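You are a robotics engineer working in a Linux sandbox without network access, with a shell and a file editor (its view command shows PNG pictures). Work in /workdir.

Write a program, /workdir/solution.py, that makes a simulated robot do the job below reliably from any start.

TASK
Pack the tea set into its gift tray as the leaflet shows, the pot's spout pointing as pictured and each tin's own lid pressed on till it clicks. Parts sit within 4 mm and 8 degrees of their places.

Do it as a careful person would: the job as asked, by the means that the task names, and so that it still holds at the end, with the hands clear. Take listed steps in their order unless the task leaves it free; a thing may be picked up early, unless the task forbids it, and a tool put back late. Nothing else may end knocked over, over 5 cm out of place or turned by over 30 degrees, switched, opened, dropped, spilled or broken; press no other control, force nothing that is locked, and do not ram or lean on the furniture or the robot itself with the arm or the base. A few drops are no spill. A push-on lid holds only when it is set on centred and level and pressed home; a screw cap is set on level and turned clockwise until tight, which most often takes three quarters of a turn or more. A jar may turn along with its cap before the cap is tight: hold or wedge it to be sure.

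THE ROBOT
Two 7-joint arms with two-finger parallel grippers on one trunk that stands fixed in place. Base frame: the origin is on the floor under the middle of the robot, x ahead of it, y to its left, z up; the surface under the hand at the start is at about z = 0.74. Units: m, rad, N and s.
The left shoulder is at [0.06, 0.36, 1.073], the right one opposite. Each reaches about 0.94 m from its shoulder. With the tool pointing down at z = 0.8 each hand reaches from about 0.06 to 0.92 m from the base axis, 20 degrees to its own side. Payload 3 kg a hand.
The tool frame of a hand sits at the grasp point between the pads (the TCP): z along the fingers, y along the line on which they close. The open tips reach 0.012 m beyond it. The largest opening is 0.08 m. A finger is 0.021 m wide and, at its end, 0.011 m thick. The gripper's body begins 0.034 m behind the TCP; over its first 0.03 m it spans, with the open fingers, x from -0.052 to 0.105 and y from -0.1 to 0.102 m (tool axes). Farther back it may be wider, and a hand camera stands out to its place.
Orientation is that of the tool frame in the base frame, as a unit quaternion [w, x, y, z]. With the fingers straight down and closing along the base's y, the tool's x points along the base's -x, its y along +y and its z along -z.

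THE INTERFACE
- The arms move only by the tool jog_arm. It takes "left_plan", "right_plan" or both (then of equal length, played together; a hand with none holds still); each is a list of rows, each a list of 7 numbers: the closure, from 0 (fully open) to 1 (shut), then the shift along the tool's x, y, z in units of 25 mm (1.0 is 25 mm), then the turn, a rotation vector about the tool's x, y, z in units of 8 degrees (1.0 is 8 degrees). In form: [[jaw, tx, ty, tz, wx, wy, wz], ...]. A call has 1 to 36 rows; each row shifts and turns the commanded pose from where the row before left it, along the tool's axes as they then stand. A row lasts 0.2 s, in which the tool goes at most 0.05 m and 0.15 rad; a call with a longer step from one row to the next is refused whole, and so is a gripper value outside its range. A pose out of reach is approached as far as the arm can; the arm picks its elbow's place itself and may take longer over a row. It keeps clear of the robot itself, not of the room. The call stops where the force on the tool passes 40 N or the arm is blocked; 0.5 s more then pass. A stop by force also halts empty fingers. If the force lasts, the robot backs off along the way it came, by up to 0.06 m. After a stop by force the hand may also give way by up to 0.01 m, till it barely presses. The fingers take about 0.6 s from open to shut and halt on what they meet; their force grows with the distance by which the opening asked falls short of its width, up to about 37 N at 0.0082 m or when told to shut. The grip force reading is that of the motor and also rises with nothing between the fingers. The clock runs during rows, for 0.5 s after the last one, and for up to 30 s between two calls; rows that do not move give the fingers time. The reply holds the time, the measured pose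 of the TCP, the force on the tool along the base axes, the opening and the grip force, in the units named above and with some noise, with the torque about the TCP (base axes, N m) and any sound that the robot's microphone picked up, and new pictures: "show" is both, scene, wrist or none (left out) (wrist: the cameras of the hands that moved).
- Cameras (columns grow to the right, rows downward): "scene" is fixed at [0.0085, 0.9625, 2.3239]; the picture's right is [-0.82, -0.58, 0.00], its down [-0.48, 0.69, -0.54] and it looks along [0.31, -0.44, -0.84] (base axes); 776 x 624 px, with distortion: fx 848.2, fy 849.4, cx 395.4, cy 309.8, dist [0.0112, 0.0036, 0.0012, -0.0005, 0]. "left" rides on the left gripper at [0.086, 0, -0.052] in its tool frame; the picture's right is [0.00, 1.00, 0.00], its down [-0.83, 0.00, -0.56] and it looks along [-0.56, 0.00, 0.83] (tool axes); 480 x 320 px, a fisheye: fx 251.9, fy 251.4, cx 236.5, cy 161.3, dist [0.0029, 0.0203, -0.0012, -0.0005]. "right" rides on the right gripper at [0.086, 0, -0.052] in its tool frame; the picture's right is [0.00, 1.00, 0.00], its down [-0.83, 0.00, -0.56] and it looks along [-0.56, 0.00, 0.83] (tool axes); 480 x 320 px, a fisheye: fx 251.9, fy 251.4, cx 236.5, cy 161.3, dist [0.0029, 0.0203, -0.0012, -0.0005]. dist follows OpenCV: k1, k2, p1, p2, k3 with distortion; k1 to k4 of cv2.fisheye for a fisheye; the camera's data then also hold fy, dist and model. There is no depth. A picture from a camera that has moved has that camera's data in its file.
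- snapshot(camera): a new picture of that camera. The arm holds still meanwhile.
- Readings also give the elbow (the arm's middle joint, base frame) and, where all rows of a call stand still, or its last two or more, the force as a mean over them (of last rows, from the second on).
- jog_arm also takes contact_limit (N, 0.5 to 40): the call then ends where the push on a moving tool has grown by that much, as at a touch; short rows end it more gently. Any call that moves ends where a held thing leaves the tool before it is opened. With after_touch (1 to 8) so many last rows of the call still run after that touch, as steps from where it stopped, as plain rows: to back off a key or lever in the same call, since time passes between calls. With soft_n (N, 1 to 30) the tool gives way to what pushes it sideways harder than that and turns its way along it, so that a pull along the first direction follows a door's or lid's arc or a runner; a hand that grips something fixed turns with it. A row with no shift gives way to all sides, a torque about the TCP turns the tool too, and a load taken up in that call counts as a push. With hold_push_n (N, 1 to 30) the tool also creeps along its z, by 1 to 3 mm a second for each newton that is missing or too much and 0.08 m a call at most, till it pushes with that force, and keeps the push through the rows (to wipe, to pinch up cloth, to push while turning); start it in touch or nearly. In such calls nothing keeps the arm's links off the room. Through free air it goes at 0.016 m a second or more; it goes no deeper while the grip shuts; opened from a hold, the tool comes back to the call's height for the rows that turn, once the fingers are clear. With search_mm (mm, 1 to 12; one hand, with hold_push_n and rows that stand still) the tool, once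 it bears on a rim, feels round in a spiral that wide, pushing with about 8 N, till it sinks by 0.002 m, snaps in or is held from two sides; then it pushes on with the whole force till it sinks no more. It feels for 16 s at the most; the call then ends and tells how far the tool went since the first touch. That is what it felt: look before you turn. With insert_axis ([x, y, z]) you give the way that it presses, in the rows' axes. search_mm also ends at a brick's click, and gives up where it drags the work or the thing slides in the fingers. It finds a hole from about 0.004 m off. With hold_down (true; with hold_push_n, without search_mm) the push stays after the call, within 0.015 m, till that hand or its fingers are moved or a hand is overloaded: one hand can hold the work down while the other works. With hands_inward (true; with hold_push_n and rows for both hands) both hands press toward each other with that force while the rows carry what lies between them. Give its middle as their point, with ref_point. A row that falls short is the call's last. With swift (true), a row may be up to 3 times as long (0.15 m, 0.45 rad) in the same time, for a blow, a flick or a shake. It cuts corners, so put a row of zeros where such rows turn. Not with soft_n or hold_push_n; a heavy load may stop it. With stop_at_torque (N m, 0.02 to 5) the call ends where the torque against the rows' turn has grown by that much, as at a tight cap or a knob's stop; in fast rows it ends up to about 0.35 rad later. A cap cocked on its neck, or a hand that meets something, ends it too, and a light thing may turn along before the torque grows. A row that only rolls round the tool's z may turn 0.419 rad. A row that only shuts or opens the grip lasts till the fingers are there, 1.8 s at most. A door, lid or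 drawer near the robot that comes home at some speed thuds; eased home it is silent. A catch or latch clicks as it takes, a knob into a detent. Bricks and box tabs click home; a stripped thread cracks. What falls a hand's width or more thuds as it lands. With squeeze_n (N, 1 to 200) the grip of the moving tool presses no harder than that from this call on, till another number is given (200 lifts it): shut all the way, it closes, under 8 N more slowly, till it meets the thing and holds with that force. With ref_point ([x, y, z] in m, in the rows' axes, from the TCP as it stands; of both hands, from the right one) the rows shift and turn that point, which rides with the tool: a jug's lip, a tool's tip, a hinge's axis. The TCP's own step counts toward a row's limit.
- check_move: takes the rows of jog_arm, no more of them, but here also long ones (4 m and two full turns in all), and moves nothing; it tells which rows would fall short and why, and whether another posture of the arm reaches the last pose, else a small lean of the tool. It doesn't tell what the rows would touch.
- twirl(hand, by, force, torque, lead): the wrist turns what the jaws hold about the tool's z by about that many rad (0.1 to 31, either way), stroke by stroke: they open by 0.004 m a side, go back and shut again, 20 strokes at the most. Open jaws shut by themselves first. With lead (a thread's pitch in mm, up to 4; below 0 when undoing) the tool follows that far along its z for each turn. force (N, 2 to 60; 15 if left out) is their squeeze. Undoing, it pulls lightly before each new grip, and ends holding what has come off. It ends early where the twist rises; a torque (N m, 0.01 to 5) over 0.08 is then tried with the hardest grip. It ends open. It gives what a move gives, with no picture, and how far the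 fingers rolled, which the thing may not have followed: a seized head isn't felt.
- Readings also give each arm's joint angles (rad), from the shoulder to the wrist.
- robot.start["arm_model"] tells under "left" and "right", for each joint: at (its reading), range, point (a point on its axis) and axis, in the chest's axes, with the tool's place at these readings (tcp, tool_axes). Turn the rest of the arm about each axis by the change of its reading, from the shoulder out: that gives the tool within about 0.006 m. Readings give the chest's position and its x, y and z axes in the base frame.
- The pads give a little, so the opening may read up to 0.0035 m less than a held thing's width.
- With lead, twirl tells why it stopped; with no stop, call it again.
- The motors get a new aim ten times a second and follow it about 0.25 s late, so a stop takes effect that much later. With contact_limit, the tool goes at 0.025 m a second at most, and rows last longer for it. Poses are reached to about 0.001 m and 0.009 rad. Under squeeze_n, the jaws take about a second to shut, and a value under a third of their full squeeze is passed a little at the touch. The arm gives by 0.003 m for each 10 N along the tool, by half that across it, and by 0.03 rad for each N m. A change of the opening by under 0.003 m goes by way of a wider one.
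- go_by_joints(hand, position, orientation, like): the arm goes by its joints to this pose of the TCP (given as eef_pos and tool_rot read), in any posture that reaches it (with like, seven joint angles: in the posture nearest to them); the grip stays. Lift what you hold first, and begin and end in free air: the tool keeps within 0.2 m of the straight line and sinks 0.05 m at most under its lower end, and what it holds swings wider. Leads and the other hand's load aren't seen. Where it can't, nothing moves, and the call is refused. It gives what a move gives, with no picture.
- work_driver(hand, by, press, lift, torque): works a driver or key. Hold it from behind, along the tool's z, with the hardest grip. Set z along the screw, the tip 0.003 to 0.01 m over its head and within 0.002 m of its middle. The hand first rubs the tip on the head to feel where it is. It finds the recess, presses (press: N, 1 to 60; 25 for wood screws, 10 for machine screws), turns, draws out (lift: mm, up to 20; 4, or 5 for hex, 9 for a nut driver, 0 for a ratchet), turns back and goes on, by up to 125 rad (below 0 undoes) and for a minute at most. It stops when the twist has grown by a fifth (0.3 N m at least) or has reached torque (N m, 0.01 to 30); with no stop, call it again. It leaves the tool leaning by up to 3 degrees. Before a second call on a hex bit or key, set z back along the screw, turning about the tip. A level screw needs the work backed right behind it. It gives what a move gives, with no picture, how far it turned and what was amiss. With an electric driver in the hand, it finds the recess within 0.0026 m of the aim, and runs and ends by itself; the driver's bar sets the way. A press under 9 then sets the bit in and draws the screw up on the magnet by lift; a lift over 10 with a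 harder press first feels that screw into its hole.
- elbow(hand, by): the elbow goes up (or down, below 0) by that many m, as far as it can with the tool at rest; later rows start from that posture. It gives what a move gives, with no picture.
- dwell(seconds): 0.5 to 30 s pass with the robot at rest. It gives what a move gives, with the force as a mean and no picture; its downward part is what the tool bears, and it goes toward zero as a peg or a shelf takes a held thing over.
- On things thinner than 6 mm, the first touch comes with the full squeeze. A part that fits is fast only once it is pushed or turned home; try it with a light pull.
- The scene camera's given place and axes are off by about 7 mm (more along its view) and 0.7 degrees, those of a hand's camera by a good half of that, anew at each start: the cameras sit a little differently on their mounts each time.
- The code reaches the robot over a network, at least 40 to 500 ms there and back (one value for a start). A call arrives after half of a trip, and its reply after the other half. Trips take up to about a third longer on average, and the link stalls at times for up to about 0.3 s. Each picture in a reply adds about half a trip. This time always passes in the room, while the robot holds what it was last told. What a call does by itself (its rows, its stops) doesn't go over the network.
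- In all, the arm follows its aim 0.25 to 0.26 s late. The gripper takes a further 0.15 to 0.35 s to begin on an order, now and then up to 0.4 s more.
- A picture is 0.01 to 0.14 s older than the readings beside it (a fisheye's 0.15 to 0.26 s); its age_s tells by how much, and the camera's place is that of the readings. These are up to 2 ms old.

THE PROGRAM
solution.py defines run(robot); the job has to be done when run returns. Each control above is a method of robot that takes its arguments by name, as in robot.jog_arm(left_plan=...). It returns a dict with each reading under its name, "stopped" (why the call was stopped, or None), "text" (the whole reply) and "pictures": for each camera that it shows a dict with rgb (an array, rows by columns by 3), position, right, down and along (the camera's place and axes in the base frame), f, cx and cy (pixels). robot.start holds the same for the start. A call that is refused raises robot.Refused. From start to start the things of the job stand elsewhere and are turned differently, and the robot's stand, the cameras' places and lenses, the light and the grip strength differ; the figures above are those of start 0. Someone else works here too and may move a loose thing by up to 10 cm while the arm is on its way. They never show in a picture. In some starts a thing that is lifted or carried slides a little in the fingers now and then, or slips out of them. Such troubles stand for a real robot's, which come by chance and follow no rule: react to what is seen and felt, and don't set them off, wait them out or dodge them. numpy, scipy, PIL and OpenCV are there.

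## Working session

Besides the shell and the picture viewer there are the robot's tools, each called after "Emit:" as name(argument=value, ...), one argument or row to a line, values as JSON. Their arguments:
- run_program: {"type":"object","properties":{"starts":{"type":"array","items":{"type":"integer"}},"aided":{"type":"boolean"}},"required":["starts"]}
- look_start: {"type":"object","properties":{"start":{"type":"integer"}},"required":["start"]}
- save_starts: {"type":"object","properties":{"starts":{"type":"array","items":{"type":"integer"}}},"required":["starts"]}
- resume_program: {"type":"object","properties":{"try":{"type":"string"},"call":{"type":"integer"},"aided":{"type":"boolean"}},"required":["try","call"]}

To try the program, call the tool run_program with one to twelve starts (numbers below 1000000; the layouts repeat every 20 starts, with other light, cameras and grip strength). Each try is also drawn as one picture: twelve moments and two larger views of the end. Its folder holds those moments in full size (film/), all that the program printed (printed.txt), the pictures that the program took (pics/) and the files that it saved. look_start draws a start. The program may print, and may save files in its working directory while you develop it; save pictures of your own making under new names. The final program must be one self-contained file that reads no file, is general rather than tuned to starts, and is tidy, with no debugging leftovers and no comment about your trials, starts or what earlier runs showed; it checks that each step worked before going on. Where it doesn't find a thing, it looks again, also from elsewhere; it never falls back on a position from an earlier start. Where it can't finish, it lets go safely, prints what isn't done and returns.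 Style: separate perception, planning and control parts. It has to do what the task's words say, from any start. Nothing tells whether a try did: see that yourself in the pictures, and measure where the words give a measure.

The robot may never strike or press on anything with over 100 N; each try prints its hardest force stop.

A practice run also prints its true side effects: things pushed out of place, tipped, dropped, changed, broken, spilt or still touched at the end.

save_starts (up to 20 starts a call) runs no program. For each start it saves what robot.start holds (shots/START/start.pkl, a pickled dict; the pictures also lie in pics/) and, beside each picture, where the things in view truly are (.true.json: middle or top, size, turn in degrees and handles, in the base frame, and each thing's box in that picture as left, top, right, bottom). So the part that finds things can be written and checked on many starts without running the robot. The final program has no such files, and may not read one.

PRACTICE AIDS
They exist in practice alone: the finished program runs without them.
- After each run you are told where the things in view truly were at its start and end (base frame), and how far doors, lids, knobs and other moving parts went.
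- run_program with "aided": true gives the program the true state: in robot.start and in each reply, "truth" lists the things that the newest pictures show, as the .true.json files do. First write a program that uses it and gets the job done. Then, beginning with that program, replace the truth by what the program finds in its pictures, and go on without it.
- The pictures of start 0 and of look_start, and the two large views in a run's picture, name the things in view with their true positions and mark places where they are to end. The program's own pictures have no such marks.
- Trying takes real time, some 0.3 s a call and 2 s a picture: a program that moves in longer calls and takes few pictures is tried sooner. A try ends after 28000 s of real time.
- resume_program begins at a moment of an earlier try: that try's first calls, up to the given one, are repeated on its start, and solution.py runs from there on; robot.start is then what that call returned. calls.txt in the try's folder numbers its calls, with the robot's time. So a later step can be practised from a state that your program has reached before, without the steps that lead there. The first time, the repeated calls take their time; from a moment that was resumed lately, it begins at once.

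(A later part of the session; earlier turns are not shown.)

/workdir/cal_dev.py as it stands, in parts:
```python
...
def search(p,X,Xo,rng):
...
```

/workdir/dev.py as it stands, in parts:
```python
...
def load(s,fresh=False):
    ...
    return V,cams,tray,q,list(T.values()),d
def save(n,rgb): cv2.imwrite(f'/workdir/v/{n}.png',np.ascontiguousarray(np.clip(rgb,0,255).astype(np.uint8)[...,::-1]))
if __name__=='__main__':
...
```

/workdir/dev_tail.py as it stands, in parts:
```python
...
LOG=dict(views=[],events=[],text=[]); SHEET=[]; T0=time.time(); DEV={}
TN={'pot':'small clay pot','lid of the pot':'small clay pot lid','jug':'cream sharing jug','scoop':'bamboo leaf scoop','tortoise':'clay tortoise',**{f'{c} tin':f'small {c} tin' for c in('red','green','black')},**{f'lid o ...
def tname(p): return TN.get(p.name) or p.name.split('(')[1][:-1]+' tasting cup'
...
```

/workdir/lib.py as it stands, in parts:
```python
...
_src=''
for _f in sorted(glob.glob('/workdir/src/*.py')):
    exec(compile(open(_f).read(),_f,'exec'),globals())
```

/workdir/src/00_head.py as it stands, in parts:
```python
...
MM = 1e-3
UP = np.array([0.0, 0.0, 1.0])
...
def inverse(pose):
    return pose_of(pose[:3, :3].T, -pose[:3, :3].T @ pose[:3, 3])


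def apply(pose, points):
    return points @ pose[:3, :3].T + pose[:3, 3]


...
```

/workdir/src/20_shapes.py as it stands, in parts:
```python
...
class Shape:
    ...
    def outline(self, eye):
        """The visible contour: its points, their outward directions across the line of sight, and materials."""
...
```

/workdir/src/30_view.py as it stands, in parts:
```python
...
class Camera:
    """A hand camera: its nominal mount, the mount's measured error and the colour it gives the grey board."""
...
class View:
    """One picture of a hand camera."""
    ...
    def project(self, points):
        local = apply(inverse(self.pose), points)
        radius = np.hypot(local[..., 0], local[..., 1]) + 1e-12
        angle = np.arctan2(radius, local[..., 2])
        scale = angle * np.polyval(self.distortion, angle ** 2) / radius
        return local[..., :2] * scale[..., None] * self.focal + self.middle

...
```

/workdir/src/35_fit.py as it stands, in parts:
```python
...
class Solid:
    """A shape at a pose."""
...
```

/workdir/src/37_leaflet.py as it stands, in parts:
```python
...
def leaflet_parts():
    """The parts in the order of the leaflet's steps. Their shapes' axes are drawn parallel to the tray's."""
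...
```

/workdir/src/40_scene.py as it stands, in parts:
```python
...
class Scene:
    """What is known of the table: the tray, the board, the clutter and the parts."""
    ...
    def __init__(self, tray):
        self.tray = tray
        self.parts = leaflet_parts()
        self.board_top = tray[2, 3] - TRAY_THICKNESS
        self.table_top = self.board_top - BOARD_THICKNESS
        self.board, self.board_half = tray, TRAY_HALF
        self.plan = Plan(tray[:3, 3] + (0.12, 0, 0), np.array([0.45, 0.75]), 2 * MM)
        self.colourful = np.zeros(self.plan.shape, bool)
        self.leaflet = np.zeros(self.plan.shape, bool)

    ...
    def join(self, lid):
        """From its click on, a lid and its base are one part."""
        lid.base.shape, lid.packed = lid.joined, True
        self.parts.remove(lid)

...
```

Emit:
run_program(
  starts=[5,0,3,8],
  aided=true,
)

```text
start 5: the program ran to its end; ended at 1595 s after 830 calls; force stops 0; side effects: none; picture: runs/011_start5/film.png
truly, at the start (base frame, m): green tasting cup middle [0.447, 0.533, 0.769], turned -90.0 degrees; white tasting cup middle [0.338, 0.609, 0.769], turned 87.0 degrees; blue tasting cup middle [0.487, 0.621, 0.769], turned -23.0 degrees; blue tasting cup middle [0.706, 0.578, 0.757], turned 98.0 degrees; white tasting cup middle [0.365, 0.533, 0.769], turned -90.0 degrees; green tasting cup middle [0.595, 0.494, 0.769], turned -18.0 degrees; small clay pot middle [0.326, -0.102, 0.774], turned 102.0 degrees; small clay pot lid middle [0.486, -0.152, 0.764], turned 144.0 degrees; cream sharing jug middle [0.612, 0.64, 0.778], turned 22.0 degrees; small red tin middle [0.632, 0.0, 0.774], turned 46.0 degrees; small green tin middle [0.596, -0.087, 0.774],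 turned 97.0 degrees; small black tin middle [0.644, 0.161, 0.774], turned -70.0 degrees; bamboo leaf scoop middle [0.647, 0.275, 0.759], turned -112.0 degrees; clay tortoise middle [0.66, 0.502, 0.768], turned -176.0 degrees; red tin lid middle [0.647, -0.147, 0.759], turned 111.0 degrees; green tin lid middle [0.431, -0.078, 0.759], turned 81.0 degrees
truly, at the end (base frame, m): green tasting cup middle [0.375, 0.399, 0.776], turned -91.0 degrees; white tasting cup middle [0.376, 0.167, 0.776], turned 86.0 degrees; blue tasting cup middle [0.376, 0.284, 0.776], turned -23.0 degrees; blue tasting cup middle [0.376, 0.225, 0.776], turned 87.0 degrees; white tasting cup middle [0.375, 0.342, 0.776], turned -91.0 degrees; green tasting cup middle [0.376, 0.109, 0.776], turned -9.0 degrees; small clay pot middle [0.501, 0.37, 0.781], turned -90.0 degrees; small clay pot lid middle [0.502, 0.37, 0.808], turned 143.0 degrees; cream sharing jug middle [0.51, 0.275, 0.785], turned -91.0 degrees; small red tin middle [0.509, 0.213, 0.781], turned 79.0 degrees; small green tin middle [0.51, 0.161, 0.781], turned 92.0 degrees; small black tin middle [0.509, 0.11, 0.781], turned -92.0 degrees; bamboo leaf scoop middle [0.442, 0.156, 0.772], turned -90.0 degrees; clay tortoise middle [0.439, 0.267, 0.775], turned -89.0 degrees; red tin lid middle [0.509, 0.213, 0.802], turned 99.0 degrees; green tin lid middle [0.51, 0.161, 0.802], turned 83.0 degrees
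tortoise: the fingers did not close on it as they should
tortoise: the fingers did not close on it as they should
red tin: the tray is not where it was
Stopping: the tray is nowhere to be seen
The tea set is packed.
2212 end: cpu 271 s, 185 views

start 0: the program ran to its end; ended at 2298 s after 1335 calls; force stops 0; side effects: none; picture: runs/011_start0/film.png
truly, at the start (base frame, m): green tasting cup middle [0.704, 0.416, 0.769], turned -173.0 degrees; white tasting cup middle [0.407, 0.551, 0.769], turned -54.0 degrees; blue tasting cup middle [0.661, 0.514, 0.769], turned -26.0 degrees; blue tasting cup middle [0.502, 0.552, 0.769], turned 169.0 degrees; white tasting cup middle [0.446, 0.452, 0.769], turned 158.0 degrees; green tasting cup middle [0.529, 0.406, 0.769], turned 156.0 degrees; small clay pot middle [0.396, -0.211, 0.774], turned 50.0 degrees; small clay pot lid middle [0.709, 0.204, 0.764], turned -5.0 degrees; cream sharing jug middle [0.749, 0.534, 0.766], turned -127.0 degrees; small red tin middle [0.753, -0.211, 0.759], turned 91.0 degrees; small green tin middle [0.694, -0.114, 0.774], turned 150.0 degrees; small black tin middle [0.543, -0.283, 0.762], turned -68.0 degrees; bamboo leaf scoop middle [0.688, 0.111, 0.759], turned -91.0 degrees; clay tortoise middle [0.516, 0.484, 0.768], turned 176.0 degrees; red tin lid middle [0.675, -0.036, 0.759], turned -147.0 degrees; green tin lid middle [0.64, -0.194, 0.759], turned 29.0 degrees
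truly, at the end (base frame, m): green tasting cup middle [0.425, 0.298, 0.776], turned 178.0 degrees; white tasting cup middle [0.424, 0.241, 0.776], turned -53.0 degrees; blue tasting cup middle [0.426, 0.125, 0.776], turned -26.0 degrees; blue tasting cup middle [0.426, 0.184, 0.776], turned 174.0 degrees; white tasting cup middle [0.425, 0.068, 0.776], turned 157.0 degrees; green tasting cup middle [0.426, 0.008, 0.776], turned 146.0 degrees; small clay pot middle [0.55, 0.272, 0.781], turned -90.0 degrees; small clay pot lid middle [0.55, 0.271, 0.808], turned 144.0 degrees; cream sharing jug middle [0.56, 0.177, 0.785], turned -89.0 degrees; small red tin middle [0.56, 0.113, 0.781], turned 89.0 degrees; small green tin middle [0.558, 0.06, 0.781], turned 91.0 degrees; small black tin middle [0.56, 0.01, 0.781], turned -92.0 degrees; bamboo leaf scoop middle [0.492, 0.056, 0.772], turned -90.0 degrees; clay tortoise middle [0.489, 0.169, 0.775], turned -89.0 degrees; red tin lid middle [0.56, 0.113, 0.802], turned -147.0 degrees; green tin lid middle [0.558, 0.06, 0.802], turned 89.0 degrees
pot: stopped in row 14 (left hand): the held thing left the tool
pot: it has left the fingers
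red tin: it is no longer where it was
lid of the green tin: it does not go down into its place
lid of the green tin: it does not go down into its place
tortoise: the fingers did not close on it as they should
tortoise: the fingers did not close on it as they should
tortoise: the fingers did not close on it as they should
tortoise: the fingers did not close on it as they should
tortoise: stopped in row 12 (left hand): the held thing left the tool
Not packed: cup 2 (white), cup 4 (blue), cup 6 (green)
3061 end: cpu 439 s, 297 views

start 3: the program ran to its end; ended at 2453 s after 1472 calls; force stops 0; side effects: none; picture: runs/011_start3/film.png
truly, at the start (base frame, m): green tasting cup middle [0.397, 0.287, 0.769], turned -99.0 degrees; white tasting cup middle [0.269, 0.444, 0.769], turned -132.0 degrees; blue tasting cup middle [0.53, 0.333, 0.769], turned 130.0 degrees; blue tasting cup middle [0.445, 0.373, 0.769], turned 179.0 degrees; white tasting cup middle [0.315, 0.333, 0.769], turned -90.0 degrees; green tasting cup middle [0.513, 0.41, 0.769], turned -90.0 degrees; small clay pot middle [0.341, -0.385, 0.766], turned 31.0 degrees; small clay pot lid middle [0.576, -0.125, 0.764], turned -74.0 degrees; cream sharing jug middle [0.608, 0.386, 0.778], turned -159.0 degrees; small red tin middle [0.559, -0.028, 0.774], turned 97.0 degrees; small green tin middle [0.492, -0.379, 0.762], turned -146.0 degrees; small black tin middle [0.348, -0.257, 0.774], turned -81.0 degrees; bamboo leaf scoop middle [0.579, 0.083, 0.759], turned 44.0 degrees; clay tortoise middle [0.594, 0.238, 0.768], turned 171.0 degrees; red tin lid middle [0.571, -0.283, 0.759], turned 8.0 degrees; green tin lid middle [0.585, -0.207, 0.759], turned -53.0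 degrees
truly, at the end (base frame, m): green tasting cup middle [0.324, -0.09, 0.776], turned -100.0 degrees; white tasting cup middle [0.269, 0.444, 0.769], turned -132.0 degrees; blue tasting cup middle [0.324, 0.025, 0.776], turned 111.0 degrees; blue tasting cup middle [0.325, 0.084, 0.776], turned 178.0 degrees; white tasting cup middle [0.323, 0.141, 0.776], turned -79.0 degrees; green tasting cup middle [0.324, 0.201, 0.776], turned -100.0 degrees; small clay pot middle [0.45, 0.171, 0.781], turned -90.0 degrees; small clay pot lid middle [0.449, 0.169, 0.808], turned -54.0 degrees; cream sharing jug middle [0.459, 0.079, 0.785], turned -92.0 degrees; small red tin middle [0.458, 0.014, 0.781], turned 108.0 degrees; small green tin middle [0.46, -0.04, 0.781], turned -91.0 degrees; small black tin middle [0.459, -0.092, 0.781], turned -89.0 degrees; bamboo leaf scoop middle [0.39, -0.044, 0.772], turned 90.0 degrees; clay tortoise middle [0.387, 0.068, 0.775], turned -90.0 degrees; red tin lid middle [0.458, 0.014, 0.802], turned 18.0 degrees; green tin lid middle [0.46, -0.04, 0.802], turned -53.0 degrees
tortoise: the fingers did not close on it as they should
cup 5 (white): no camera gets near the cup 5 (white)
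cup 5 (white): no camera gets near the cup 5 (white)
cup 5 (white): no camera gets near the cup 5 (white)
cup 5 (white): no camera gets near the cup 5 (white)
cup 5 (white): no camera gets near the cup 5 (white)
cup 5 (white): no camera gets near the cup 5 (white)
cup 5 (white): no camera gets near the cup 5 (white)
cup 5 (white): no camera gets near the cup 5 (white)
cup 5 (white): no camera gets near the cup 5 (white)
cup 5 (white): no camera gets near the cup 5 (white)
cup 5 (white): no camera gets near the cup 5 (white)
cup 5 (white): no camera gets near the cup 5 (white)
cup 5 (white): no camera gets near the cup 5 (white)
cup 5 (white): no camera gets near the cup 5 (white)
tortoise: the right hand has no way to [0.31 0.33 0.78]
tortoise: the right hand has no way to [0.31 0.33 0.78]
tortoise: the right hand has no way to [0.31 0.33 0.78]
tortoise: no hand can take it
tortoise: no hand can take it
Not packed: tortoise, cup 1 (green), cup 2 (white), cup 3 (blue), cup 4 (blue), cup 5 (white), cup 6 (green)
3261 end: cpu 524 s, 230 views

start 8: the program ran to its end; ended at 1428 s after 810 calls; force stops 0; side effects: none; picture: runs/011_start8/film.png
truly, at the start (base frame, m): green tasting cup middle [0.601, 0.229, 0.769], turned 179.0 degrees; white tasting cup middle [0.515, 0.365, 0.769], turned -90.0 degrees; blue tasting cup middle [0.666, 0.337, 0.769], turned 29.0 degrees; blue tasting cup middle [0.58, 0.402, 0.769], turned 12.0 degrees; white tasting cup middle [0.5, 0.293, 0.769], turned 102.0 degrees; green tasting cup middle [0.76, 0.346, 0.769], turned 83.0 degrees; small clay pot middle [0.477, -0.361, 0.774], turned 120.0 degrees; small clay pot lid middle [0.676, -0.25, 0.764], turned 119.0 degrees; cream sharing jug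 middle [0.787, 0.265, 0.778], turned -168.0 degrees; small red tin middle [0.812, -0.364, 0.774], turned 60.0 degrees; small green tin middle [0.797, -0.25, 0.774], turned 150.0 degrees; small black tin middle [0.685, -0.319, 0.774], turned 170.0 degrees; bamboo leaf scoop middle [0.776, -0.008, 0.759], turned 86.0 degrees; clay tortoise middle [0.594, 0.299, 0.768], turned 141.0 degrees; red tin lid middle [0.704, -0.388, 0.759], turned 150.0 degrees; green tin lid middle [0.587, -0.434, 0.747], turned 33.0 degrees
truly, at the end (base frame, m): green tasting cup middle [0.527, -0.141, 0.776], turned 168.0 degrees; white tasting cup middle [0.526, 0.092, 0.776], turned -88.0 degrees; blue tasting cup middle [0.525, -0.023, 0.776], turned 9.0 degrees; blue tasting cup middle [0.525, 0.034, 0.776], turned 12.0 degrees; white tasting cup middle [0.525, -0.081, 0.776], turned 102.0 degrees; green tasting cup middle [0.525, 0.15, 0.776], turned 85.0 degrees; small clay pot middle [0.652, 0.122, 0.781], turned -89.0 degrees; small clay pot lid middle [0.653, 0.123, 0.808], turned 118.0 degrees; cream sharing jug middle [0.658, 0.029, 0.785], turned -94.0 degrees; small red tin middle [0.659, -0.036, 0.781], turned 86.0 degrees; small green tin middle [0.66, -0.088, 0.781], turned 87.0 degrees; small black tin middle [0.66, -0.14, 0.781], turned 89.0 degrees; bamboo leaf scoop middle [0.593, -0.094, 0.772], turned 90.0 degrees; clay tortoise middle [0.589, 0.017, 0.775], turned -90.0 degrees; red tin lid middle [0.659, -0.036, 0.802], turned 137.0 degrees; green tin lid middle [0.66, -0.088, 0.802], turned 21.0 degrees
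lid of the red tin: it does not go down into its place
lid of the green tin: it does not go down into its place
tortoise: the fingers did not close on it as they should
tortoise: the fingers did not close on it as they should
tortoise: the fingers did not close on it as they should
tortoise: the fingers did not close on it as they should
Stopping: the tray is nowhere to be seen
The tea set is packed.
1937 end: cpu 229 s, 172 views
```

```bash
cd /workdir; grep -n -E "== step L-redT" runs/011_start5/dev.txt | head -1; sed -n '/== step L-redT/,/== step cup2/p' runs/011_start5/dev.txt | grep -v -E "track v|elbow" | cut -c1-170 | head -90
```

```text
103: 851 == step L-redT 
 851 == step L-redT 
 867    review L-redT v69 0.91 moved (0.1,0.3,0.4) tilt 0 err(1.0,-0.0,-1.3) tilt 0/0
 869    move L-redT left final from [ 0.65 -0.15] pitch 0>0 head -120>-120 w 37.2 gaps (7.0,4.0)
 878    refit L-redT v71 0.91 moved (-0.3,-0.1,-0.1) tilt 0 err(0.7,-0.1,-1.4) tilt 0/0
 881    feel touched False miss (-0.2,-0.6,0.3) F [0.6, -0.2, -1.0]
 882    grip w 37.3 f 28.2
 893    held L-redT v72 0.77 moved (0.5,0.0,-0.9) tilt 1 err(1.4,1.0,-0.8) tilt 1/1
 894    refit redT v72 0.27 moved (1.1,1.0,-0.0) tilt 0 err(1.3,1.5,-0.2) tilt 0/0 yaw -2
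 899    feel touched True miss (0.2,-0.6,17.2) F [-0.4, 0.4, 0.2]
 903    held L-redT v73 0.77 moved (0.1,-0.1,-0.3) tilt 0 err(1.5,0.5,-1.0) tilt 0/1
 904    refit redT v73 0.38 moved (0.9,0.4,0.0) tilt 0 err(2.1,1.7,-0.2) tilt 0/0 yaw -2
 910    feel touched True miss (0.7,-0.6,17.7) F [0.2, 0.2, -0.3]
 915    held L-redT v74 0.78 moved (-0.1,-0.0,-0.1) tilt 0 err(1.6,0.4,-0.9) tilt 0/1
 915    refit redT v74 0.28 moved (-0.1,0.1,0.0) tilt 0 err(2.2,1.7,-0.3) tilt 0/0 yaw -2
 922    feel touched True miss (0.5,-0.3,17.9) F [-0.9, 0.7, -0.1]
 928    held L-redT v75 0.76 moved (-0.0,0.0,-0.0) tilt 0 err(1.0,1.1,-0.5) tilt 0/0
 928    refit redT v75 0.27 moved (0.3,0.1,-0.0) tilt 0 err(2.3,1.8,-0.3) tilt 0/0 yaw -2
 936    feel touched True miss (0.6,-0.1,17.4) F [-0.4, 0.1, 0.5]
 941    held L-redT v76 0.78 moved (0.0,0.0,0.0) tilt 0 err(1.5,0.6,-0.6) tilt 0/1
 941    refit redT v76 0.32 moved (0.1,-0.1,-0.0) tilt 0 err(2.5,1.9,-0.3) tilt 0/0 yaw -2
 952    reply {'contact_limit': 3.0} stopped in row 12 (left hand): the force on the tool changed by as much as was asked; the commanded pose now lies on the row's line, 
 952    feel touched True miss (-0.1,-0.4,8.9) F [-1.2, -0.9, -0.8]
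 960    reply {'hold_push_n': 10} None heard None F [-5.3, 1.6, 9.6] at (510.2,212.9,811.2) w 37.3
 971    refit redT v77 0.57 moved (1.0,0.3,2.3) tilt 0 err(2.5,2.2,4.4) tilt 0/0 yaw -2
 971    seated redT False (-2.4,3.2,1.8) tilt 0.2 yaw -0.8
 971 == step redT 
1008    review redT v78 0.59 moved (-3.8,-2.8,-0.4) tilt 0 err(-1.3,-0.5,4.0) tilt 0/0 yaw 6
1009    seated redT False (0.4,0.0,0.8) tilt 0.0 yaw 6.9
1009    move redT right final from [0.51 0.21] pitch -0>0 head 67>60 w 37.2 gaps (7.0,7.0)
1026    refit redT v80 0.47 moved (0.4,-0.2,-0.8) tilt 0 err(-0.9,-0.8,3.2) tilt 0/0 yaw 6
1029    feel touched False miss (0.8,0.2,0.1) F [0.4, -0.3, -0.1]
1032    grip w 37.8 f 12.6
1037    TRUTH moved red tin lid [0.51  0.213 0.802] [0.508, 0.214, 0.859]
1041    TRUTH moved red tin lid [0.508 0.214 0.859] [0.509, 0.213, 0.824]
1045    held redT v81 0.45 moved (-0.4,-0.5,-0.2) tilt 0 err(-1.8,-0.3,2.1) tilt 0/0 yaw 6
1047    TRUTH moved red tin lid [0.509 0.213 0.824] [0.51, 0.214, 0.816]
1051    feel touched True miss (0.0,0.6,19.7) F [0.0, -0.7, 0.7]
1054    TRUTH moved red tin lid [0.51  0.215 0.813] [0.51, 0.214, 0.823]
1057    held redT v82 0.44 moved (-0.1,-0.2,0.1) tilt 0 err(-0.9,-1.4,2.4) tilt 0/1 yaw 6
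1060    TRUTH moved red tin lid [0.51  0.214 0.823] [0.51, 0.214, 0.815]
1063    feel touched True miss (0.1,-0.1,19.5) F [-0.7, -0.2, -0.2]
1066    TRUTH moved red tin lid [0.51  0.214 0.813] [0.508, 0.214, 0.824]
1068    held redT v83 0.50 moved (-0.1,-0.1,0.1) tilt 0 err(-1.6,-0.8,3.2) tilt 0/1 yaw 6
1071    TRUTH moved red tin lid [0.508 0.214 0.824] [0.512, 0.216, 0.815]
1077    feel touched True miss (-0.0,-0.3,20.5) F [-0.6, -0.5, 0.5]
1080    TRUTH moved red tin lid [0.511 0.214 0.814] [0.51, 0.215, 0.823]
1082    held redT v84 0.44 moved (-0.0,0.0,-0.0) tilt 0 err(-1.8,-1.5,2.4) tilt 0/1 yaw 5
1085    TRUTH moved red tin lid [0.51  0.215 0.823] [0.51, 0.215, 0.815]
1088    feel touched True miss (0.3,-0.1,20.3) F [0.0, -0.4, 0.1]
1091    TRUTH moved red tin lid [0.51  0.215 0.814] [0.509, 0.214, 0.822]
1093    held redT v85 0.42 moved (-0.2,-0.6,-0.5) tilt 0 err(-1.9,-2.0,4.2) tilt 0/1 yaw 8
1096    TRUTH moved red tin lid [0.509 0.214 0.822] [0.509, 0.214, 0.815]
1103    TRUTH moved red tin lid [0.509 0.214 0.815] [0.509, 0.214, 0.802]
1103    feel touched True miss (-0.7,0.6,9.7) F [0.1, 0.9, 0.1]
1111    refit redT v86 0.48 moved (-0.3,0.2,-0.7) tilt 1 err(-1.1,-1.4,3.9) tilt 1/0 yaw 8
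1111    seated redT True (0.6,-1.1,0.9) tilt 0.6 yaw -0.0
1111 == step L-greenT 
1130    review L-greenT v87 0.92 moved (-1.0,0.7,0.2) tilt 0 err(0.9,0.1,-0.8) tilt 0/0
1133    move L-greenT left final from [ 0.43 -0.08] pitch -0>0 head -70>-70 w 37.1 gaps (7.0,4.0)
1139    refit L-greenT v89 0.91 moved (0.0,0.0,-0.2) tilt 0 err(0.9,0.1,-1.0) tilt 0/0
1141    feel touched False miss (0.6,1.0,0.3) F [-0.3, 0.6, -0.5]
1142    grip w 37.6 f 28.2
1151    held L-greenT v90 0.90 moved (0.3,0.0,1.2) tilt 1 err(0.3,0.5,-1.7) tilt 1/1
1151    refit greenT v90 0.60 moved (-0.6,0.4,0.0) tilt 1 err(0.3,2.3,0.9) tilt 1/0 yaw 0
1155    feel touched True miss (0.8,0.0,15.7) F [0.8, 0.6, 0.3]
1159    held L-greenT v91 0.93 moved (0.1,-0.0,0.3) tilt 0 err(0.3,0.3,-1.6) tilt 0/1
1159    refit greenT v91 0.51 moved (0.2,0.1,0.0) tilt 1 err(-0.5,2.3,0.9) tilt 1/0 yaw 0
1167    feel touched True miss (0.0,-0.1,16.2) F [-0.2, 0.2, 0.7]
1171    held L-greenT v92 0.94 moved (-0.0,0.1,0.1) tilt 0 err(0.3,1.1,-0.9) tilt 0/1
1172    refit greenT v92 0.54 moved (0.2,-0.1,0.0) tilt 1 err(-0.2,2.0,0.8) tilt 1/0 yaw 1
1182    reply {'contact_limit': 3.0} stopped in row 14 (left hand): the force on the tool changed by as much as was asked; the commanded pose now lies on the row's line, 
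1182    feel touched True miss (-1.0,-1.7,7.3) F [-1.6, -2.4, -0.7]
1186    reply {'hold_push_n': 10} None heard None F [-2.7, -3.5, 8.9] at (509.8,162.7,808.2) w 37.6
1193    refit greenT v93 0.85 moved (0.3,-2.6,-0.0) tilt 1 err(-0.2,0.3,3.1) tilt 1/0 yaw -1
1193    seated greenT True (-0.4,-0.5,0.3) tilt 1.4 yaw 1.2
1193 == step L-blackT 
1204    review L-blackT v94 0.89 moved (-0.2,-0.0,1.6) tilt 0 
1205    move L-blackT left final from [0.35 0.03] pitch -0>0 head -110>-110 w 37.2 gaps (7.0,4.0)
1212    refit L-blackT v96 0.77 moved (0.3,0.2,-0.4) tilt 0 
1214    feel touched False miss (0.4,-0.2,0.0) F [0.1, -1.2, -0.2]
1216    grip w 37.1 f 27.7
1224    held L-blackT v97 0.72 moved (0.1,-0.7,-0.2) tilt 0 
1224    refit blackT v97 0.25 moved (1.0,-0.1,-0.0) tilt 1 err(0.7,0.4,0.7) tilt 1/0 yaw 2
1230    reply {'contact_limit': 3.0} stopped in row 14 (left hand): the force on the tool changed by as much as was asked; the commanded pose now lies on the row's line, 
1230    feel touched True miss (-0.3,0.5,8.1) F [0.4, -0.9, -0.1]
1233    reply {'hold_push_n': 10} None heard None F [-0.3, 0.9, 11.4] at (509.8,110.6,810.0) w 37.1
1239    refit blackT v98 0.49 moved (0.3,-0.5,-1.1) tilt 0 err(0.6,-1.0,1.9) tilt 0/0 yaw 2
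1239    seated blackT True (-0.3,-0.1,-0.9) tilt 0.5 yaw -0.1
1239 == step scoop 
1251    review scoop v99 0.85 moved (0.4,0.6,0.2) tilt 0 err(1.0,0.4,-0.5) tilt 0/0 yaw -0
```

```bash
cd /workdir && grep -E "elbow|CANNOT" runs/011_start5/dev.txt | cut -c1-400 | head -20; grep -c elbow runs/011_start*/dev.txt; grep -c CANNOT runs/011_start*/dev.txt
```

```text
  98    elbow right 0.10>0.02 [-0.2 -0.5 -0.7  2.4 -0.3  1.2 -0.1] [-0.8 -0.4 -0.1  2.4 -0.1  1.1 -0.3]
 107    elbow right 0.12>0.04 [ 0.3  0.7  0.8  1.9 -0.8  0.8  1.5] [ 0.7  0.5  0.3  1.9 -0.3  0.7  1.2]
 353    elbow right 0.12>0.06 [-1.9 -0.9  2.4  1.7  0.7  0.9  0.4] [-2.2 -0.7  2.8  1.7  0.3  0.8  0.6]
 391    elbow right 0.26>0.21 [-2.7  1.   2.1  2.3 -0.8  1.5  0.3] [-2.8  0.8  2.1  2.3 -0.7  1.4  0.2]
 398    elbow right 0.14>0.06 [-0.4  0.7  0.9  2.  -0.8  0.8  1.3] [ 0.1  0.5  0.4  2.  -0.3  0.7  1. ]
 439    elbow left 0.10>0.05 [ 0.6  1.   0.7  1.4 -0.7  1.  -0.4] [ 0.9  0.9  0.4  1.4 -0.4  0.9 -0.6]
 689    elbow left 0.12>0.04 [-0.1  0.9  0.8  1.6 -0.8  0.9 -1.7] [ 0.3  0.7  0.3  1.7 -0.3  0.7 -2. ]
 990    elbow right 0.11>0.06 [-1.7 -1.   2.3  1.4  0.7  1.1  0.4] [-1.9 -0.8  2.7  1.4  0.4  1.   0.6]
1022    elbow right 0.10>0.04 [-1.7 -1.   2.4  1.4  0.7  1.  -0.6] [-2.  -0.9  2.9  1.4  0.3  0.9 -0.4]
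1125    elbow left 0.11>0.08 [ 0.1  0.6  0.7  2.1 -0.6  0.7  1.2] [ 0.3  0.5  0.5  2.1 -0.4  0.6  1.1]
1134    elbow left 0.12>0.04 [ 0.1  0.6  0.8  2.1 -0.7  0.7 -0.3] [ 0.6  0.4  0.3  2.1 -0.2  0.6 -0.6]
1574    elbow left 0.17>0.09 [-2.5 -0.6  2.   2.3  0.9  0.7 -1.4] [-2.8 -0.4  2.3  2.4  0.5  0.6 -1.2]
1585    elbow left 0.18>0.09 [-2.5 -0.7  2.   2.3  1.   0.8  0.1] [-2.8 -0.4  2.3  2.4  0.5  0.6  0.4]
1593    elbow left 0.15>0.13 [-2.7 -0.6  2.2  2.3  0.9  0.6 -3.4] [-2.8 -0.5  2.3  2.3  0.8  0.6 -3.4]
1605    elbow left 0.16>0.15 [-2.8 -0.7  2.3  2.3  1.   0.6 -3.5] [-2.8 -0.6  2.3  2.3  1.   0.6 -3.5]
1636    elbow left 0.11>0.02 [-1.  -0.3  1.5  2.9  0.9  0.4 -2.6] [-0.4 -0.1  0.7  3.   0.2  0.2 -2.2]
1856    elbow right 0.15>0.07 [-1.4 -0.8  2.2  1.9  0.9  0.9  0.3] [-1.8 -0.6  2.7  1.9  0.4  0.7  0.5]
1894    elbow right 0.12>0.05 [-1.6 -1.   2.3  1.4  0.8  1.1  0.4] [-1.9 -0.8  2.7  1.4  0.4  1.   0.6]
1931    elbow right 0.12>0.05 [-1.2 -0.6  1.9  1.6  0.7  1.6  0.6] [-1.6 -0.4  2.4  1.6  0.4  1.4  0.7]
1971    elbow right 0.11>0.07 [-1.9 -0.8  2.5  1.8  0.6  0.8 -1.7] [-2.2 -0.7  2.7  1.8  0.4  0.7 -1.6]
runs/011_start0/dev.txt:15
runs/011_start3/dev.txt:119
runs/011_start5/dev.txt:27
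runs/011_start8/dev.txt:9
runs/011_start0/dev.txt:0
runs/011_start3/dev.txt:134
runs/011_start5/dev.txt:0
runs/011_start8/dev.txt:0
```

```bash
cd /workdir && cat > rl.py <<'EOF'
"""run-log helpers"""
import os; os.environ['OMP_NUM_THREADS']='1'; os.environ['OPENBLAS_NUM_THREADS']='1'
import glob,pickle
exec(''.join(open(f).read() for f in sorted(glob.glob('/workdir/src/*.py'))))
np.set_printoptions(precision=2,suppress=True,linewidth=160)
TN={'pot':'small clay pot','lid of the pot':'small clay pot lid','jug':'cream sharing jug','scoop':'bamboo leaf scoop','tortoise':'clay tortoise',**{f'{c} tin':f'small {c} tin' for c in('red','green','black')},**{f'lid of the {c} tin':f'{c} tin lid' for c in('red','green','black')}}
def tname(p): return TN.get(p.name) or p.name.split('(')[1][:-1]+' tasting cup'
def short(p): return p.name.replace('lid of the ','L-').replace(' tin','T').replace(' ','')[:8]
def mm(v): return '('+','.join('%.1f'%x for x in np.ravel(v)/MM)+')'
PARTS=leaflet_parts()
class Run:
    def __init__(s,name):
        s.name=name; s.L=L=pickle.load(open(f'/workdir/runs/{name}/log.pkl','rb')); s.cams={h:Camera(*c) for h,c in L['cameras'].items()}; s.events=L['events']; s._v={}
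    def view(s,i):
        if i not in s._v:
            if len(s._v)>25: s._v.clear()
            d=s.L['views'][i]; pic={**d['pic'],'rgb':cv2.imdecode(d['pic']['rgb'],1)}; v=View(pic,s.cams[d['hand']],d['width']); v.truth=d['truth']; v.id=i; v.hand=d['hand']; s._v[i]=v
        return s._v[i]
    def scene(s,st):
        sc=Scene(np.array(s.L['survey']['tray'])); sv=s.L['survey']; sc.board,sc.board_half,sc.colourful,sc.leaflet=sv['board'],sv['board_half'],sv['colourful'],sv['leaflet']; sc.tray=st['tray']
        import copy
        ps={p.name:copy.copy(p) for p in PARTS}
        for p in ps.values():
            if p.base: p.base=ps[p.base.name]
        sc.parts=list(ps.values())
        for p in list(sc.parts):
            if p.name not in st['names']: sc.join(p)
        for n,pose,k in zip(st['names'],st['poses'],st['packed']): ps[n].pose,ps[n].packed=pose,k
        return sc
    def ev(s,kind,name=None):
        for e in s.events:
            if e['kind']==kind and (name is None or name in e['state']['names'][e['part']]): yield e
def truth(v,p,near=None):
    tt=[t for t in (v.truth or []) if t['name']==tname(p)]
    if not tt: return None
    near=p.middle if near is None else near
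    return min(tt,key=lambda t:np.linalg.norm(near-t['centre']))
def crop(v,solids,point,label='',half=.05,size=300,dots=True):
    c=v.project(point); r=half*v.focal[0]/np.linalg.norm(v.eye-point); k=size/2/r
    M=np.array([[k,0,size/2-k*c[0]],[0,k,size/2-k*c[1]]])
    im=np.clip(cv2.warpAffine(v.rgb/v.camera.grey*130,M,(size,size),flags=cv2.INTER_CUBIC),0,255).astype(np.uint8)
    for s in solids:
        if s.pose is None or not dots: continue
        p=s.shape.outline(apply(inverse(s.pose),v.eye))[0]
        for a in (v.project(apply(s.pose,p))@M[:,:2].T+M[:,2])[::2]: cv2.circle(im,tuple(int(round(x)) for x in a),0,(0,255,255),-1)
    cv2.putText(im,label,(2,12),0,.42,(255,255,0),1); return im
def sheet(ims,name,n=4):
    ims=list(ims)+[ims[0]*0]*(-len(ims)%n); cv2.imwrite('/workdir/v/'+name,np.vstack([np.hstack(ims[i:i+n]) for i in range(0,len(ims),n)])[...,::-1])
EOF
cat > a1.py <<'EOF'
from rl import *
ims=[]
for name in ['011_start5','011_start0','011_start8']:
    R=Run(name); done=set()
    for e in R.ev('refit',' tin'):
        sc=R.scene(e['state']); p=sc.parts[e['part']]
        if p.base is None and p.packed and not (p.name in done) and len(e['views'])==1 and e['args']:
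            lid=next((q for q in sc.parts if q.base is p),None)
            if lid is None or np.linalg.norm(lid.middle-p.middle)>.06: continue
            done.add(p.name); v=R.view(e['views'][0]); ims.append(crop(v,[Solid(p.shape,e['pose']),lid],p.middle+.02*UP,f'{name} v{v.id} {e["score"]:.2f}',size=400))
sheet(ims,'a1.png',3)
print(R.view(70).truth[0])
EOF
python a1.py
```

```text
{'name': 'green tasting cup', 'centre': [0.601, 0.229, 0.769], 'size': [0.047, 0.045, 0.033], 'yaw': 179.0, 'tilt': 0, 'foot_top_z': [0.752, 0.785]}
```

View /workdir/v/a1.png

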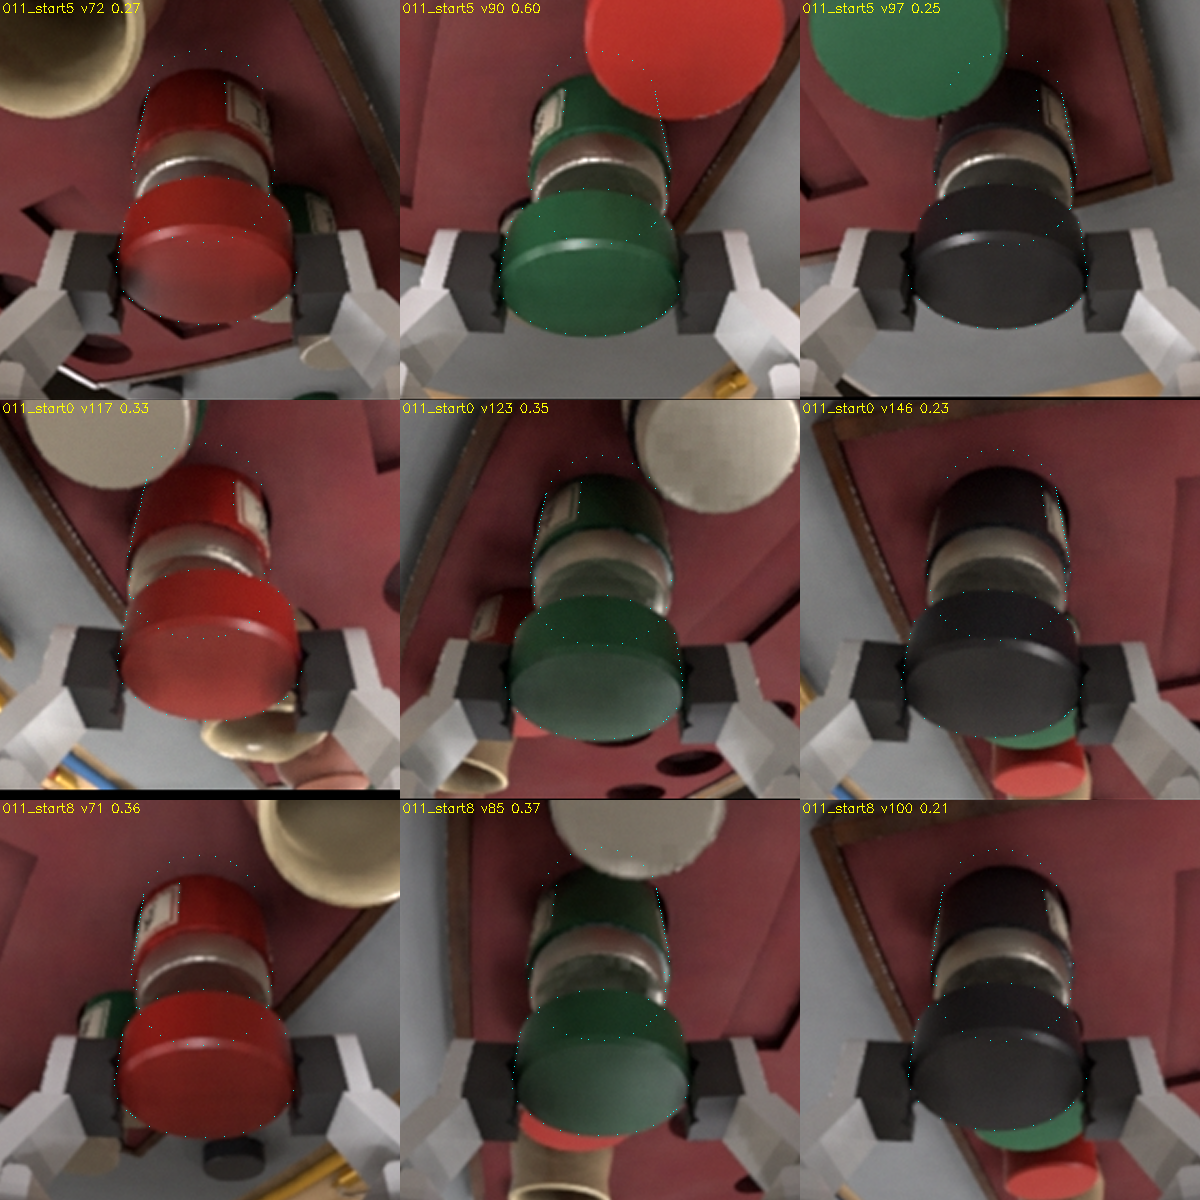

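```bash
cd /workdir && cat > a2.py <<'EOF'
from rl import *
import re
for name in ['011_start5','011_start0','011_start8','011_start3']:
    R=Run(name); J=R.L['joints']; T=R.L['text']
    for e in R.ev('held','lid of the'):
        sc=R.scene(e['state']); p=sc.parts[e['part']]
        if not p.clicks or 'black' in p.name or np.linalg.norm(p.middle-p.base.middle)>.06: continue
        d=R.L['views'][e['views'][0]]; vid=e['views'][0]
        tl=[t for t in d['truth'] if t['name']==tname(p)]; tt=[t for t in d['truth'] if t['name']==tname(p.base)]
        if not tl or not tt: continue
        eb=[x for x in R.events if x['kind']=='refit' and x['views']==e['views']]
        base=eb[0]['pose'] if eb and eb[0]['score']>.25 else p.base.pose
        A=d['pose'][:3,:3]
        el=(apply(e['pose'],p.shape.centre)-tl[0]['centre'])@A; et=(apply(base,p.base.shape.centre)-tt[0]['centre'])@A; e0=(p.base.middle-tt[0]['centre'])@A
        i=next(k for k,l in enumerate(T) if re.search(r'held \S+ v%d '%vid,l)); l=next(l for l in T[i:] if 'feel' in l or 'held' in l and 'v%d '%vid not in l)
        if 'feel' not in l: continue
        t=float(l.split()[0]); j=min(J,key=lambda j:abs(j[0]-t)+(0 if j[3][2,3]<d['pose'][2,3]-.008 else 99))
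        off=(np.array(tl[0]['centre'])-tt[0]['centre']+(j[3]-d['pose'])[:3,3])@A
        z=float(re.search(r'miss \(.*,(.*?)\)',l).group(1))-8
        print(name[4:],short(p),d['hand'][0],'v%d'%vid,'lid err',mm(el),'tin err',mm(et),'before',mm(e0[:2]),'| true off',mm(off[:2]),'r %.1f'%(np.hypot(*off[:2])/MM),'above %.1f'%z)
EOF
python a2.py
```

```text
start5 L-redT l v72 lid err (1.6,0.7,0.8) tin err (2.0,0.4,0.2) before (0.3,1.8) | true off (1.0,0.3) r 1.0 above 9.2
start5 L-redT l v73 lid err (1.2,1.0,1.0) tin err (2.5,0.9,0.2) before (2.0,0.4) | true off (1.8,1.0) r 2.0 above 9.7
start5 L-redT l v74 lid err (1.2,1.2,0.9) tin err (2.6,1.0,0.3) before (2.5,0.9) | true off (2.6,1.8) r 3.2 above 9.9
start5 L-redT l v75 lid err (1.4,0.3,0.5) tin err (2.7,1.1,0.3) before (2.6,1.0) | true off (2.4,0.6) r 2.5 above 9.4
start5 L-redT l v76 lid err (1.3,1.0,0.6) tin err (2.9,1.3,0.2) before (2.7,1.1) | true off (0.7,1.0) r 1.2 above 0.9
start5 L-greenT l v90 lid err (0.4,0.4,1.7) tin err (2.0,1.1,-0.9) before (2.7,0.0) | true off (1.9,2.0) r 2.8 above 7.7
start5 L-greenT l v91 lid err (0.2,0.4,1.6) tin err (2.3,0.4,-0.8) before (2.4,0.1) | true off (2.8,0.6) r 2.9 above 8.2
start5 L-greenT l v92 lid err (0.9,0.6,0.9) tin err (2.0,0.5,-0.8) before (2.3,0.4) | true off (0.3,0.6) r 0.6 above -0.7
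start0 L-redT r v118 lid err (-0.0,0.4,0.5) tin err (1.1,0.4,-0.7) before (0.9,0.8) | true off (0.5,-0.3) r 0.6 above -0.5
start0 L-greenT r v123 lid err (-0.9,-0.4,1.4) tin err (-0.3,-0.4,0.0) before (-1.3,-1.0) | true off (0.7,-2.7) r 2.8 above 8.7
start0 L-greenT r v124 lid err (-0.9,-0.4,1.2) tin err (0.5,-0.3,0.1) before (-0.3,-0.4) | true off (1.2,-1.5) r 1.9 above 7.2
start0 L-greenT r v125 lid err (-0.2,-0.4,1.5) tin err (0.5,-0.7,0.0) before (0.0,0.5) | true off (1.5,-3.0) r 3.3 above 8.8
start0 L-greenT r v126 lid err (-0.5,-0.9,1.8) tin err (0.7,-0.7,-0.0) before (0.5,-0.7) | true off (0.5,-1.7) r 1.8 above 8.3
start0 L-greenT r v127 lid err (-0.4,-0.0,1.7) tin err (0.7,-0.8,0.1) before (0.7,-0.7) | true off (2.7,-2.6) r 3.8 above 8.7
start0 L-greenT r v132 lid err (-0.4,0.1,1.6) tin err (0.7,0.4,-0.0) before (-0.3,-1.0) | true off (0.9,-1.5) r 1.7 above 8.5
start0 L-greenT r v133 lid err (-0.6,0.8,1.1) tin err (1.0,0.9,-0.1) before (0.7,0.4) | true off (1.7,-0.5) r 1.7 above 7.5
start0 L-greenT r v134 lid err (-0.3,-0.0,1.5) tin err (1.3,0.0,-0.2) before (0.5,0.0) | true off (0.8,-2.4) r 2.5 above 8.8
start0 L-greenT r v135 lid err (-0.4,0.5,1.1) tin err (1.9,0.1,-0.1) before (1.3,0.0) | true off (2.4,-1.7) r 3.0 above 8.6
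start0 L-greenT r v136 lid err (-0.4,0.8,1.3) tin err (1.8,0.3,-0.2) before (1.9,0.1) | true off (5.2,-2.4) r 5.7 above 8.6
start0 L-greenT r v141 lid err (1.4,-0.1,1.8) tin err (-1.5,0.7,-0.2) before (-1.8,0.0) | true off (-0.8,-0.7) r 1.1 above -0.2
start8 L-redT r v71 lid err (0.7,0.4,1.7) tin err (1.4,1.5,-0.3) before (1.1,-0.1) | true off (3.2,1.7) r 3.6 above 8.5
start8 L-redT r v72 lid err (0.8,0.9,1.0) tin err (1.9,1.6,-0.2) before (1.4,1.5) | true off (2.9,1.0) r 3.1 above 8.3
start8 L-redT r v73 lid err (0.7,1.4,1.3) tin err (1.7,1.8,-0.2) before (1.9,1.6) | true off (1.5,0.2) r 1.5 above 6.9
start8 L-redT r v74 lid err (1.3,1.3,1.5) tin err (1.6,1.7,-0.3) before (1.7,1.8) | true off (3.1,1.0) r 3.3 above 8.7
start8 L-redT r v75 lid err (0.5,1.1,1.4) tin err (1.4,1.5,-0.4) before (1.6,1.7) | true off (2.2,-0.5) r 2.3 above 7.8
start8 L-redT r v80 lid err (-0.0,-0.1,1.8) tin err (0.7,0.4,-0.6) before (-2.0,0.4) | true off (-0.6,-0.0) r 0.6 above -1.2
start8 L-greenT r v86 lid err (-0.9,0.0,2.1) tin err (2.2,0.3,-0.0) before (1.6,0.3) | true off (3.2,-1.0) r 3.4 above 7.7
start8 L-greenT r v87 lid err (-0.2,-0.5,2.3) tin err (2.3,0.1,0.0) before (2.2,0.3) | true off (2.4,-0.6) r 2.5 above 7.8
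start8 L-greenT r v88 lid err (-0.1,0.4,2.1) tin err (2.3,0.5,0.1) before (2.3,0.1) | true off (2.5,-2.4) r 3.4 above 8.1
start8 L-greenT r v89 lid err (-0.8,-0.4,2.0) tin err (2.1,0.5,0.1) before (2.3,0.5) | true off (1.6,-1.0) r 1.9 above 7.8
start8 L-greenT r v90 lid err (-0.4,0.1,2.5) tin err (2.6,0.4,0.3) before (2.1,0.5) | true off (4.0,-0.5) r 4.0 above 8.0
start8 L-greenT r v95 lid err (0.4,1.2,1.5) tin err (-0.3,1.1,0.1) before (-2.3,-1.3) | true off (-0.4,-0.4) r 0.5 above -0.1
start3 L-redT r v73 lid err (1.1,0.7,0.3) tin err (-0.8,1.3,-1.4) before (-0.8,1.3) | true off (-2.3,-0.8) r 2.4 above -1.4
start3 L-greenT r v78 lid err (1.4,0.2,1.1) tin err (2.5,0.6,-0.8) before (0.5,0.7) | true off (1.2,0.1) r 1.2 above -1.1
```

```bash
cd /workdir && sed -n '300,312p' runs/011_start8/calls.txt | cut -c1-260; ls runs/011_start8 | head -20; ls runs/011_start8/pics | wc -l; du -sh runs; df -h /workdir | tail -1; ls *.py
```

```text
300 569.1 s jog_arm
301 569.3 s snapshot
302 570.5 s check_move
303 573.6 s jog_arm
304 573.8 s snapshot
305 574.4 s check_move
306 578.9 s jog_arm
307 579.1 s snapshot
308 581.9 s elbow
309 582.2 s check_move
310 583.3 s jog_arm
311 584.2 s jog_arm
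312 584.5 s check_move
calls.txt
dev.txt
film
film.png
log.pkl
pics
printed.txt
sheet0.png
sheet1.png
sheet2.png
solution.py
350
1.1G	runs
/dev/vda        252G  2.6G   79G   4% /
a1.py
a2.py
cal_dev.py
col1.py
col2.py
col3.py
coldata.py
colem.py
collect_tail.py
ctl_explore.py
dev.py
dev_tail.py
ev1.py
ev2.py
geo.py
lib.py
montage.py
prof.py
rl.py
sh1.py
sh2.py
shape_dev.py
solution.py
t1.py
t2.py
t3.py
t4.py
t5.py
t6.py
t7.py
t8.py
t9.py
```

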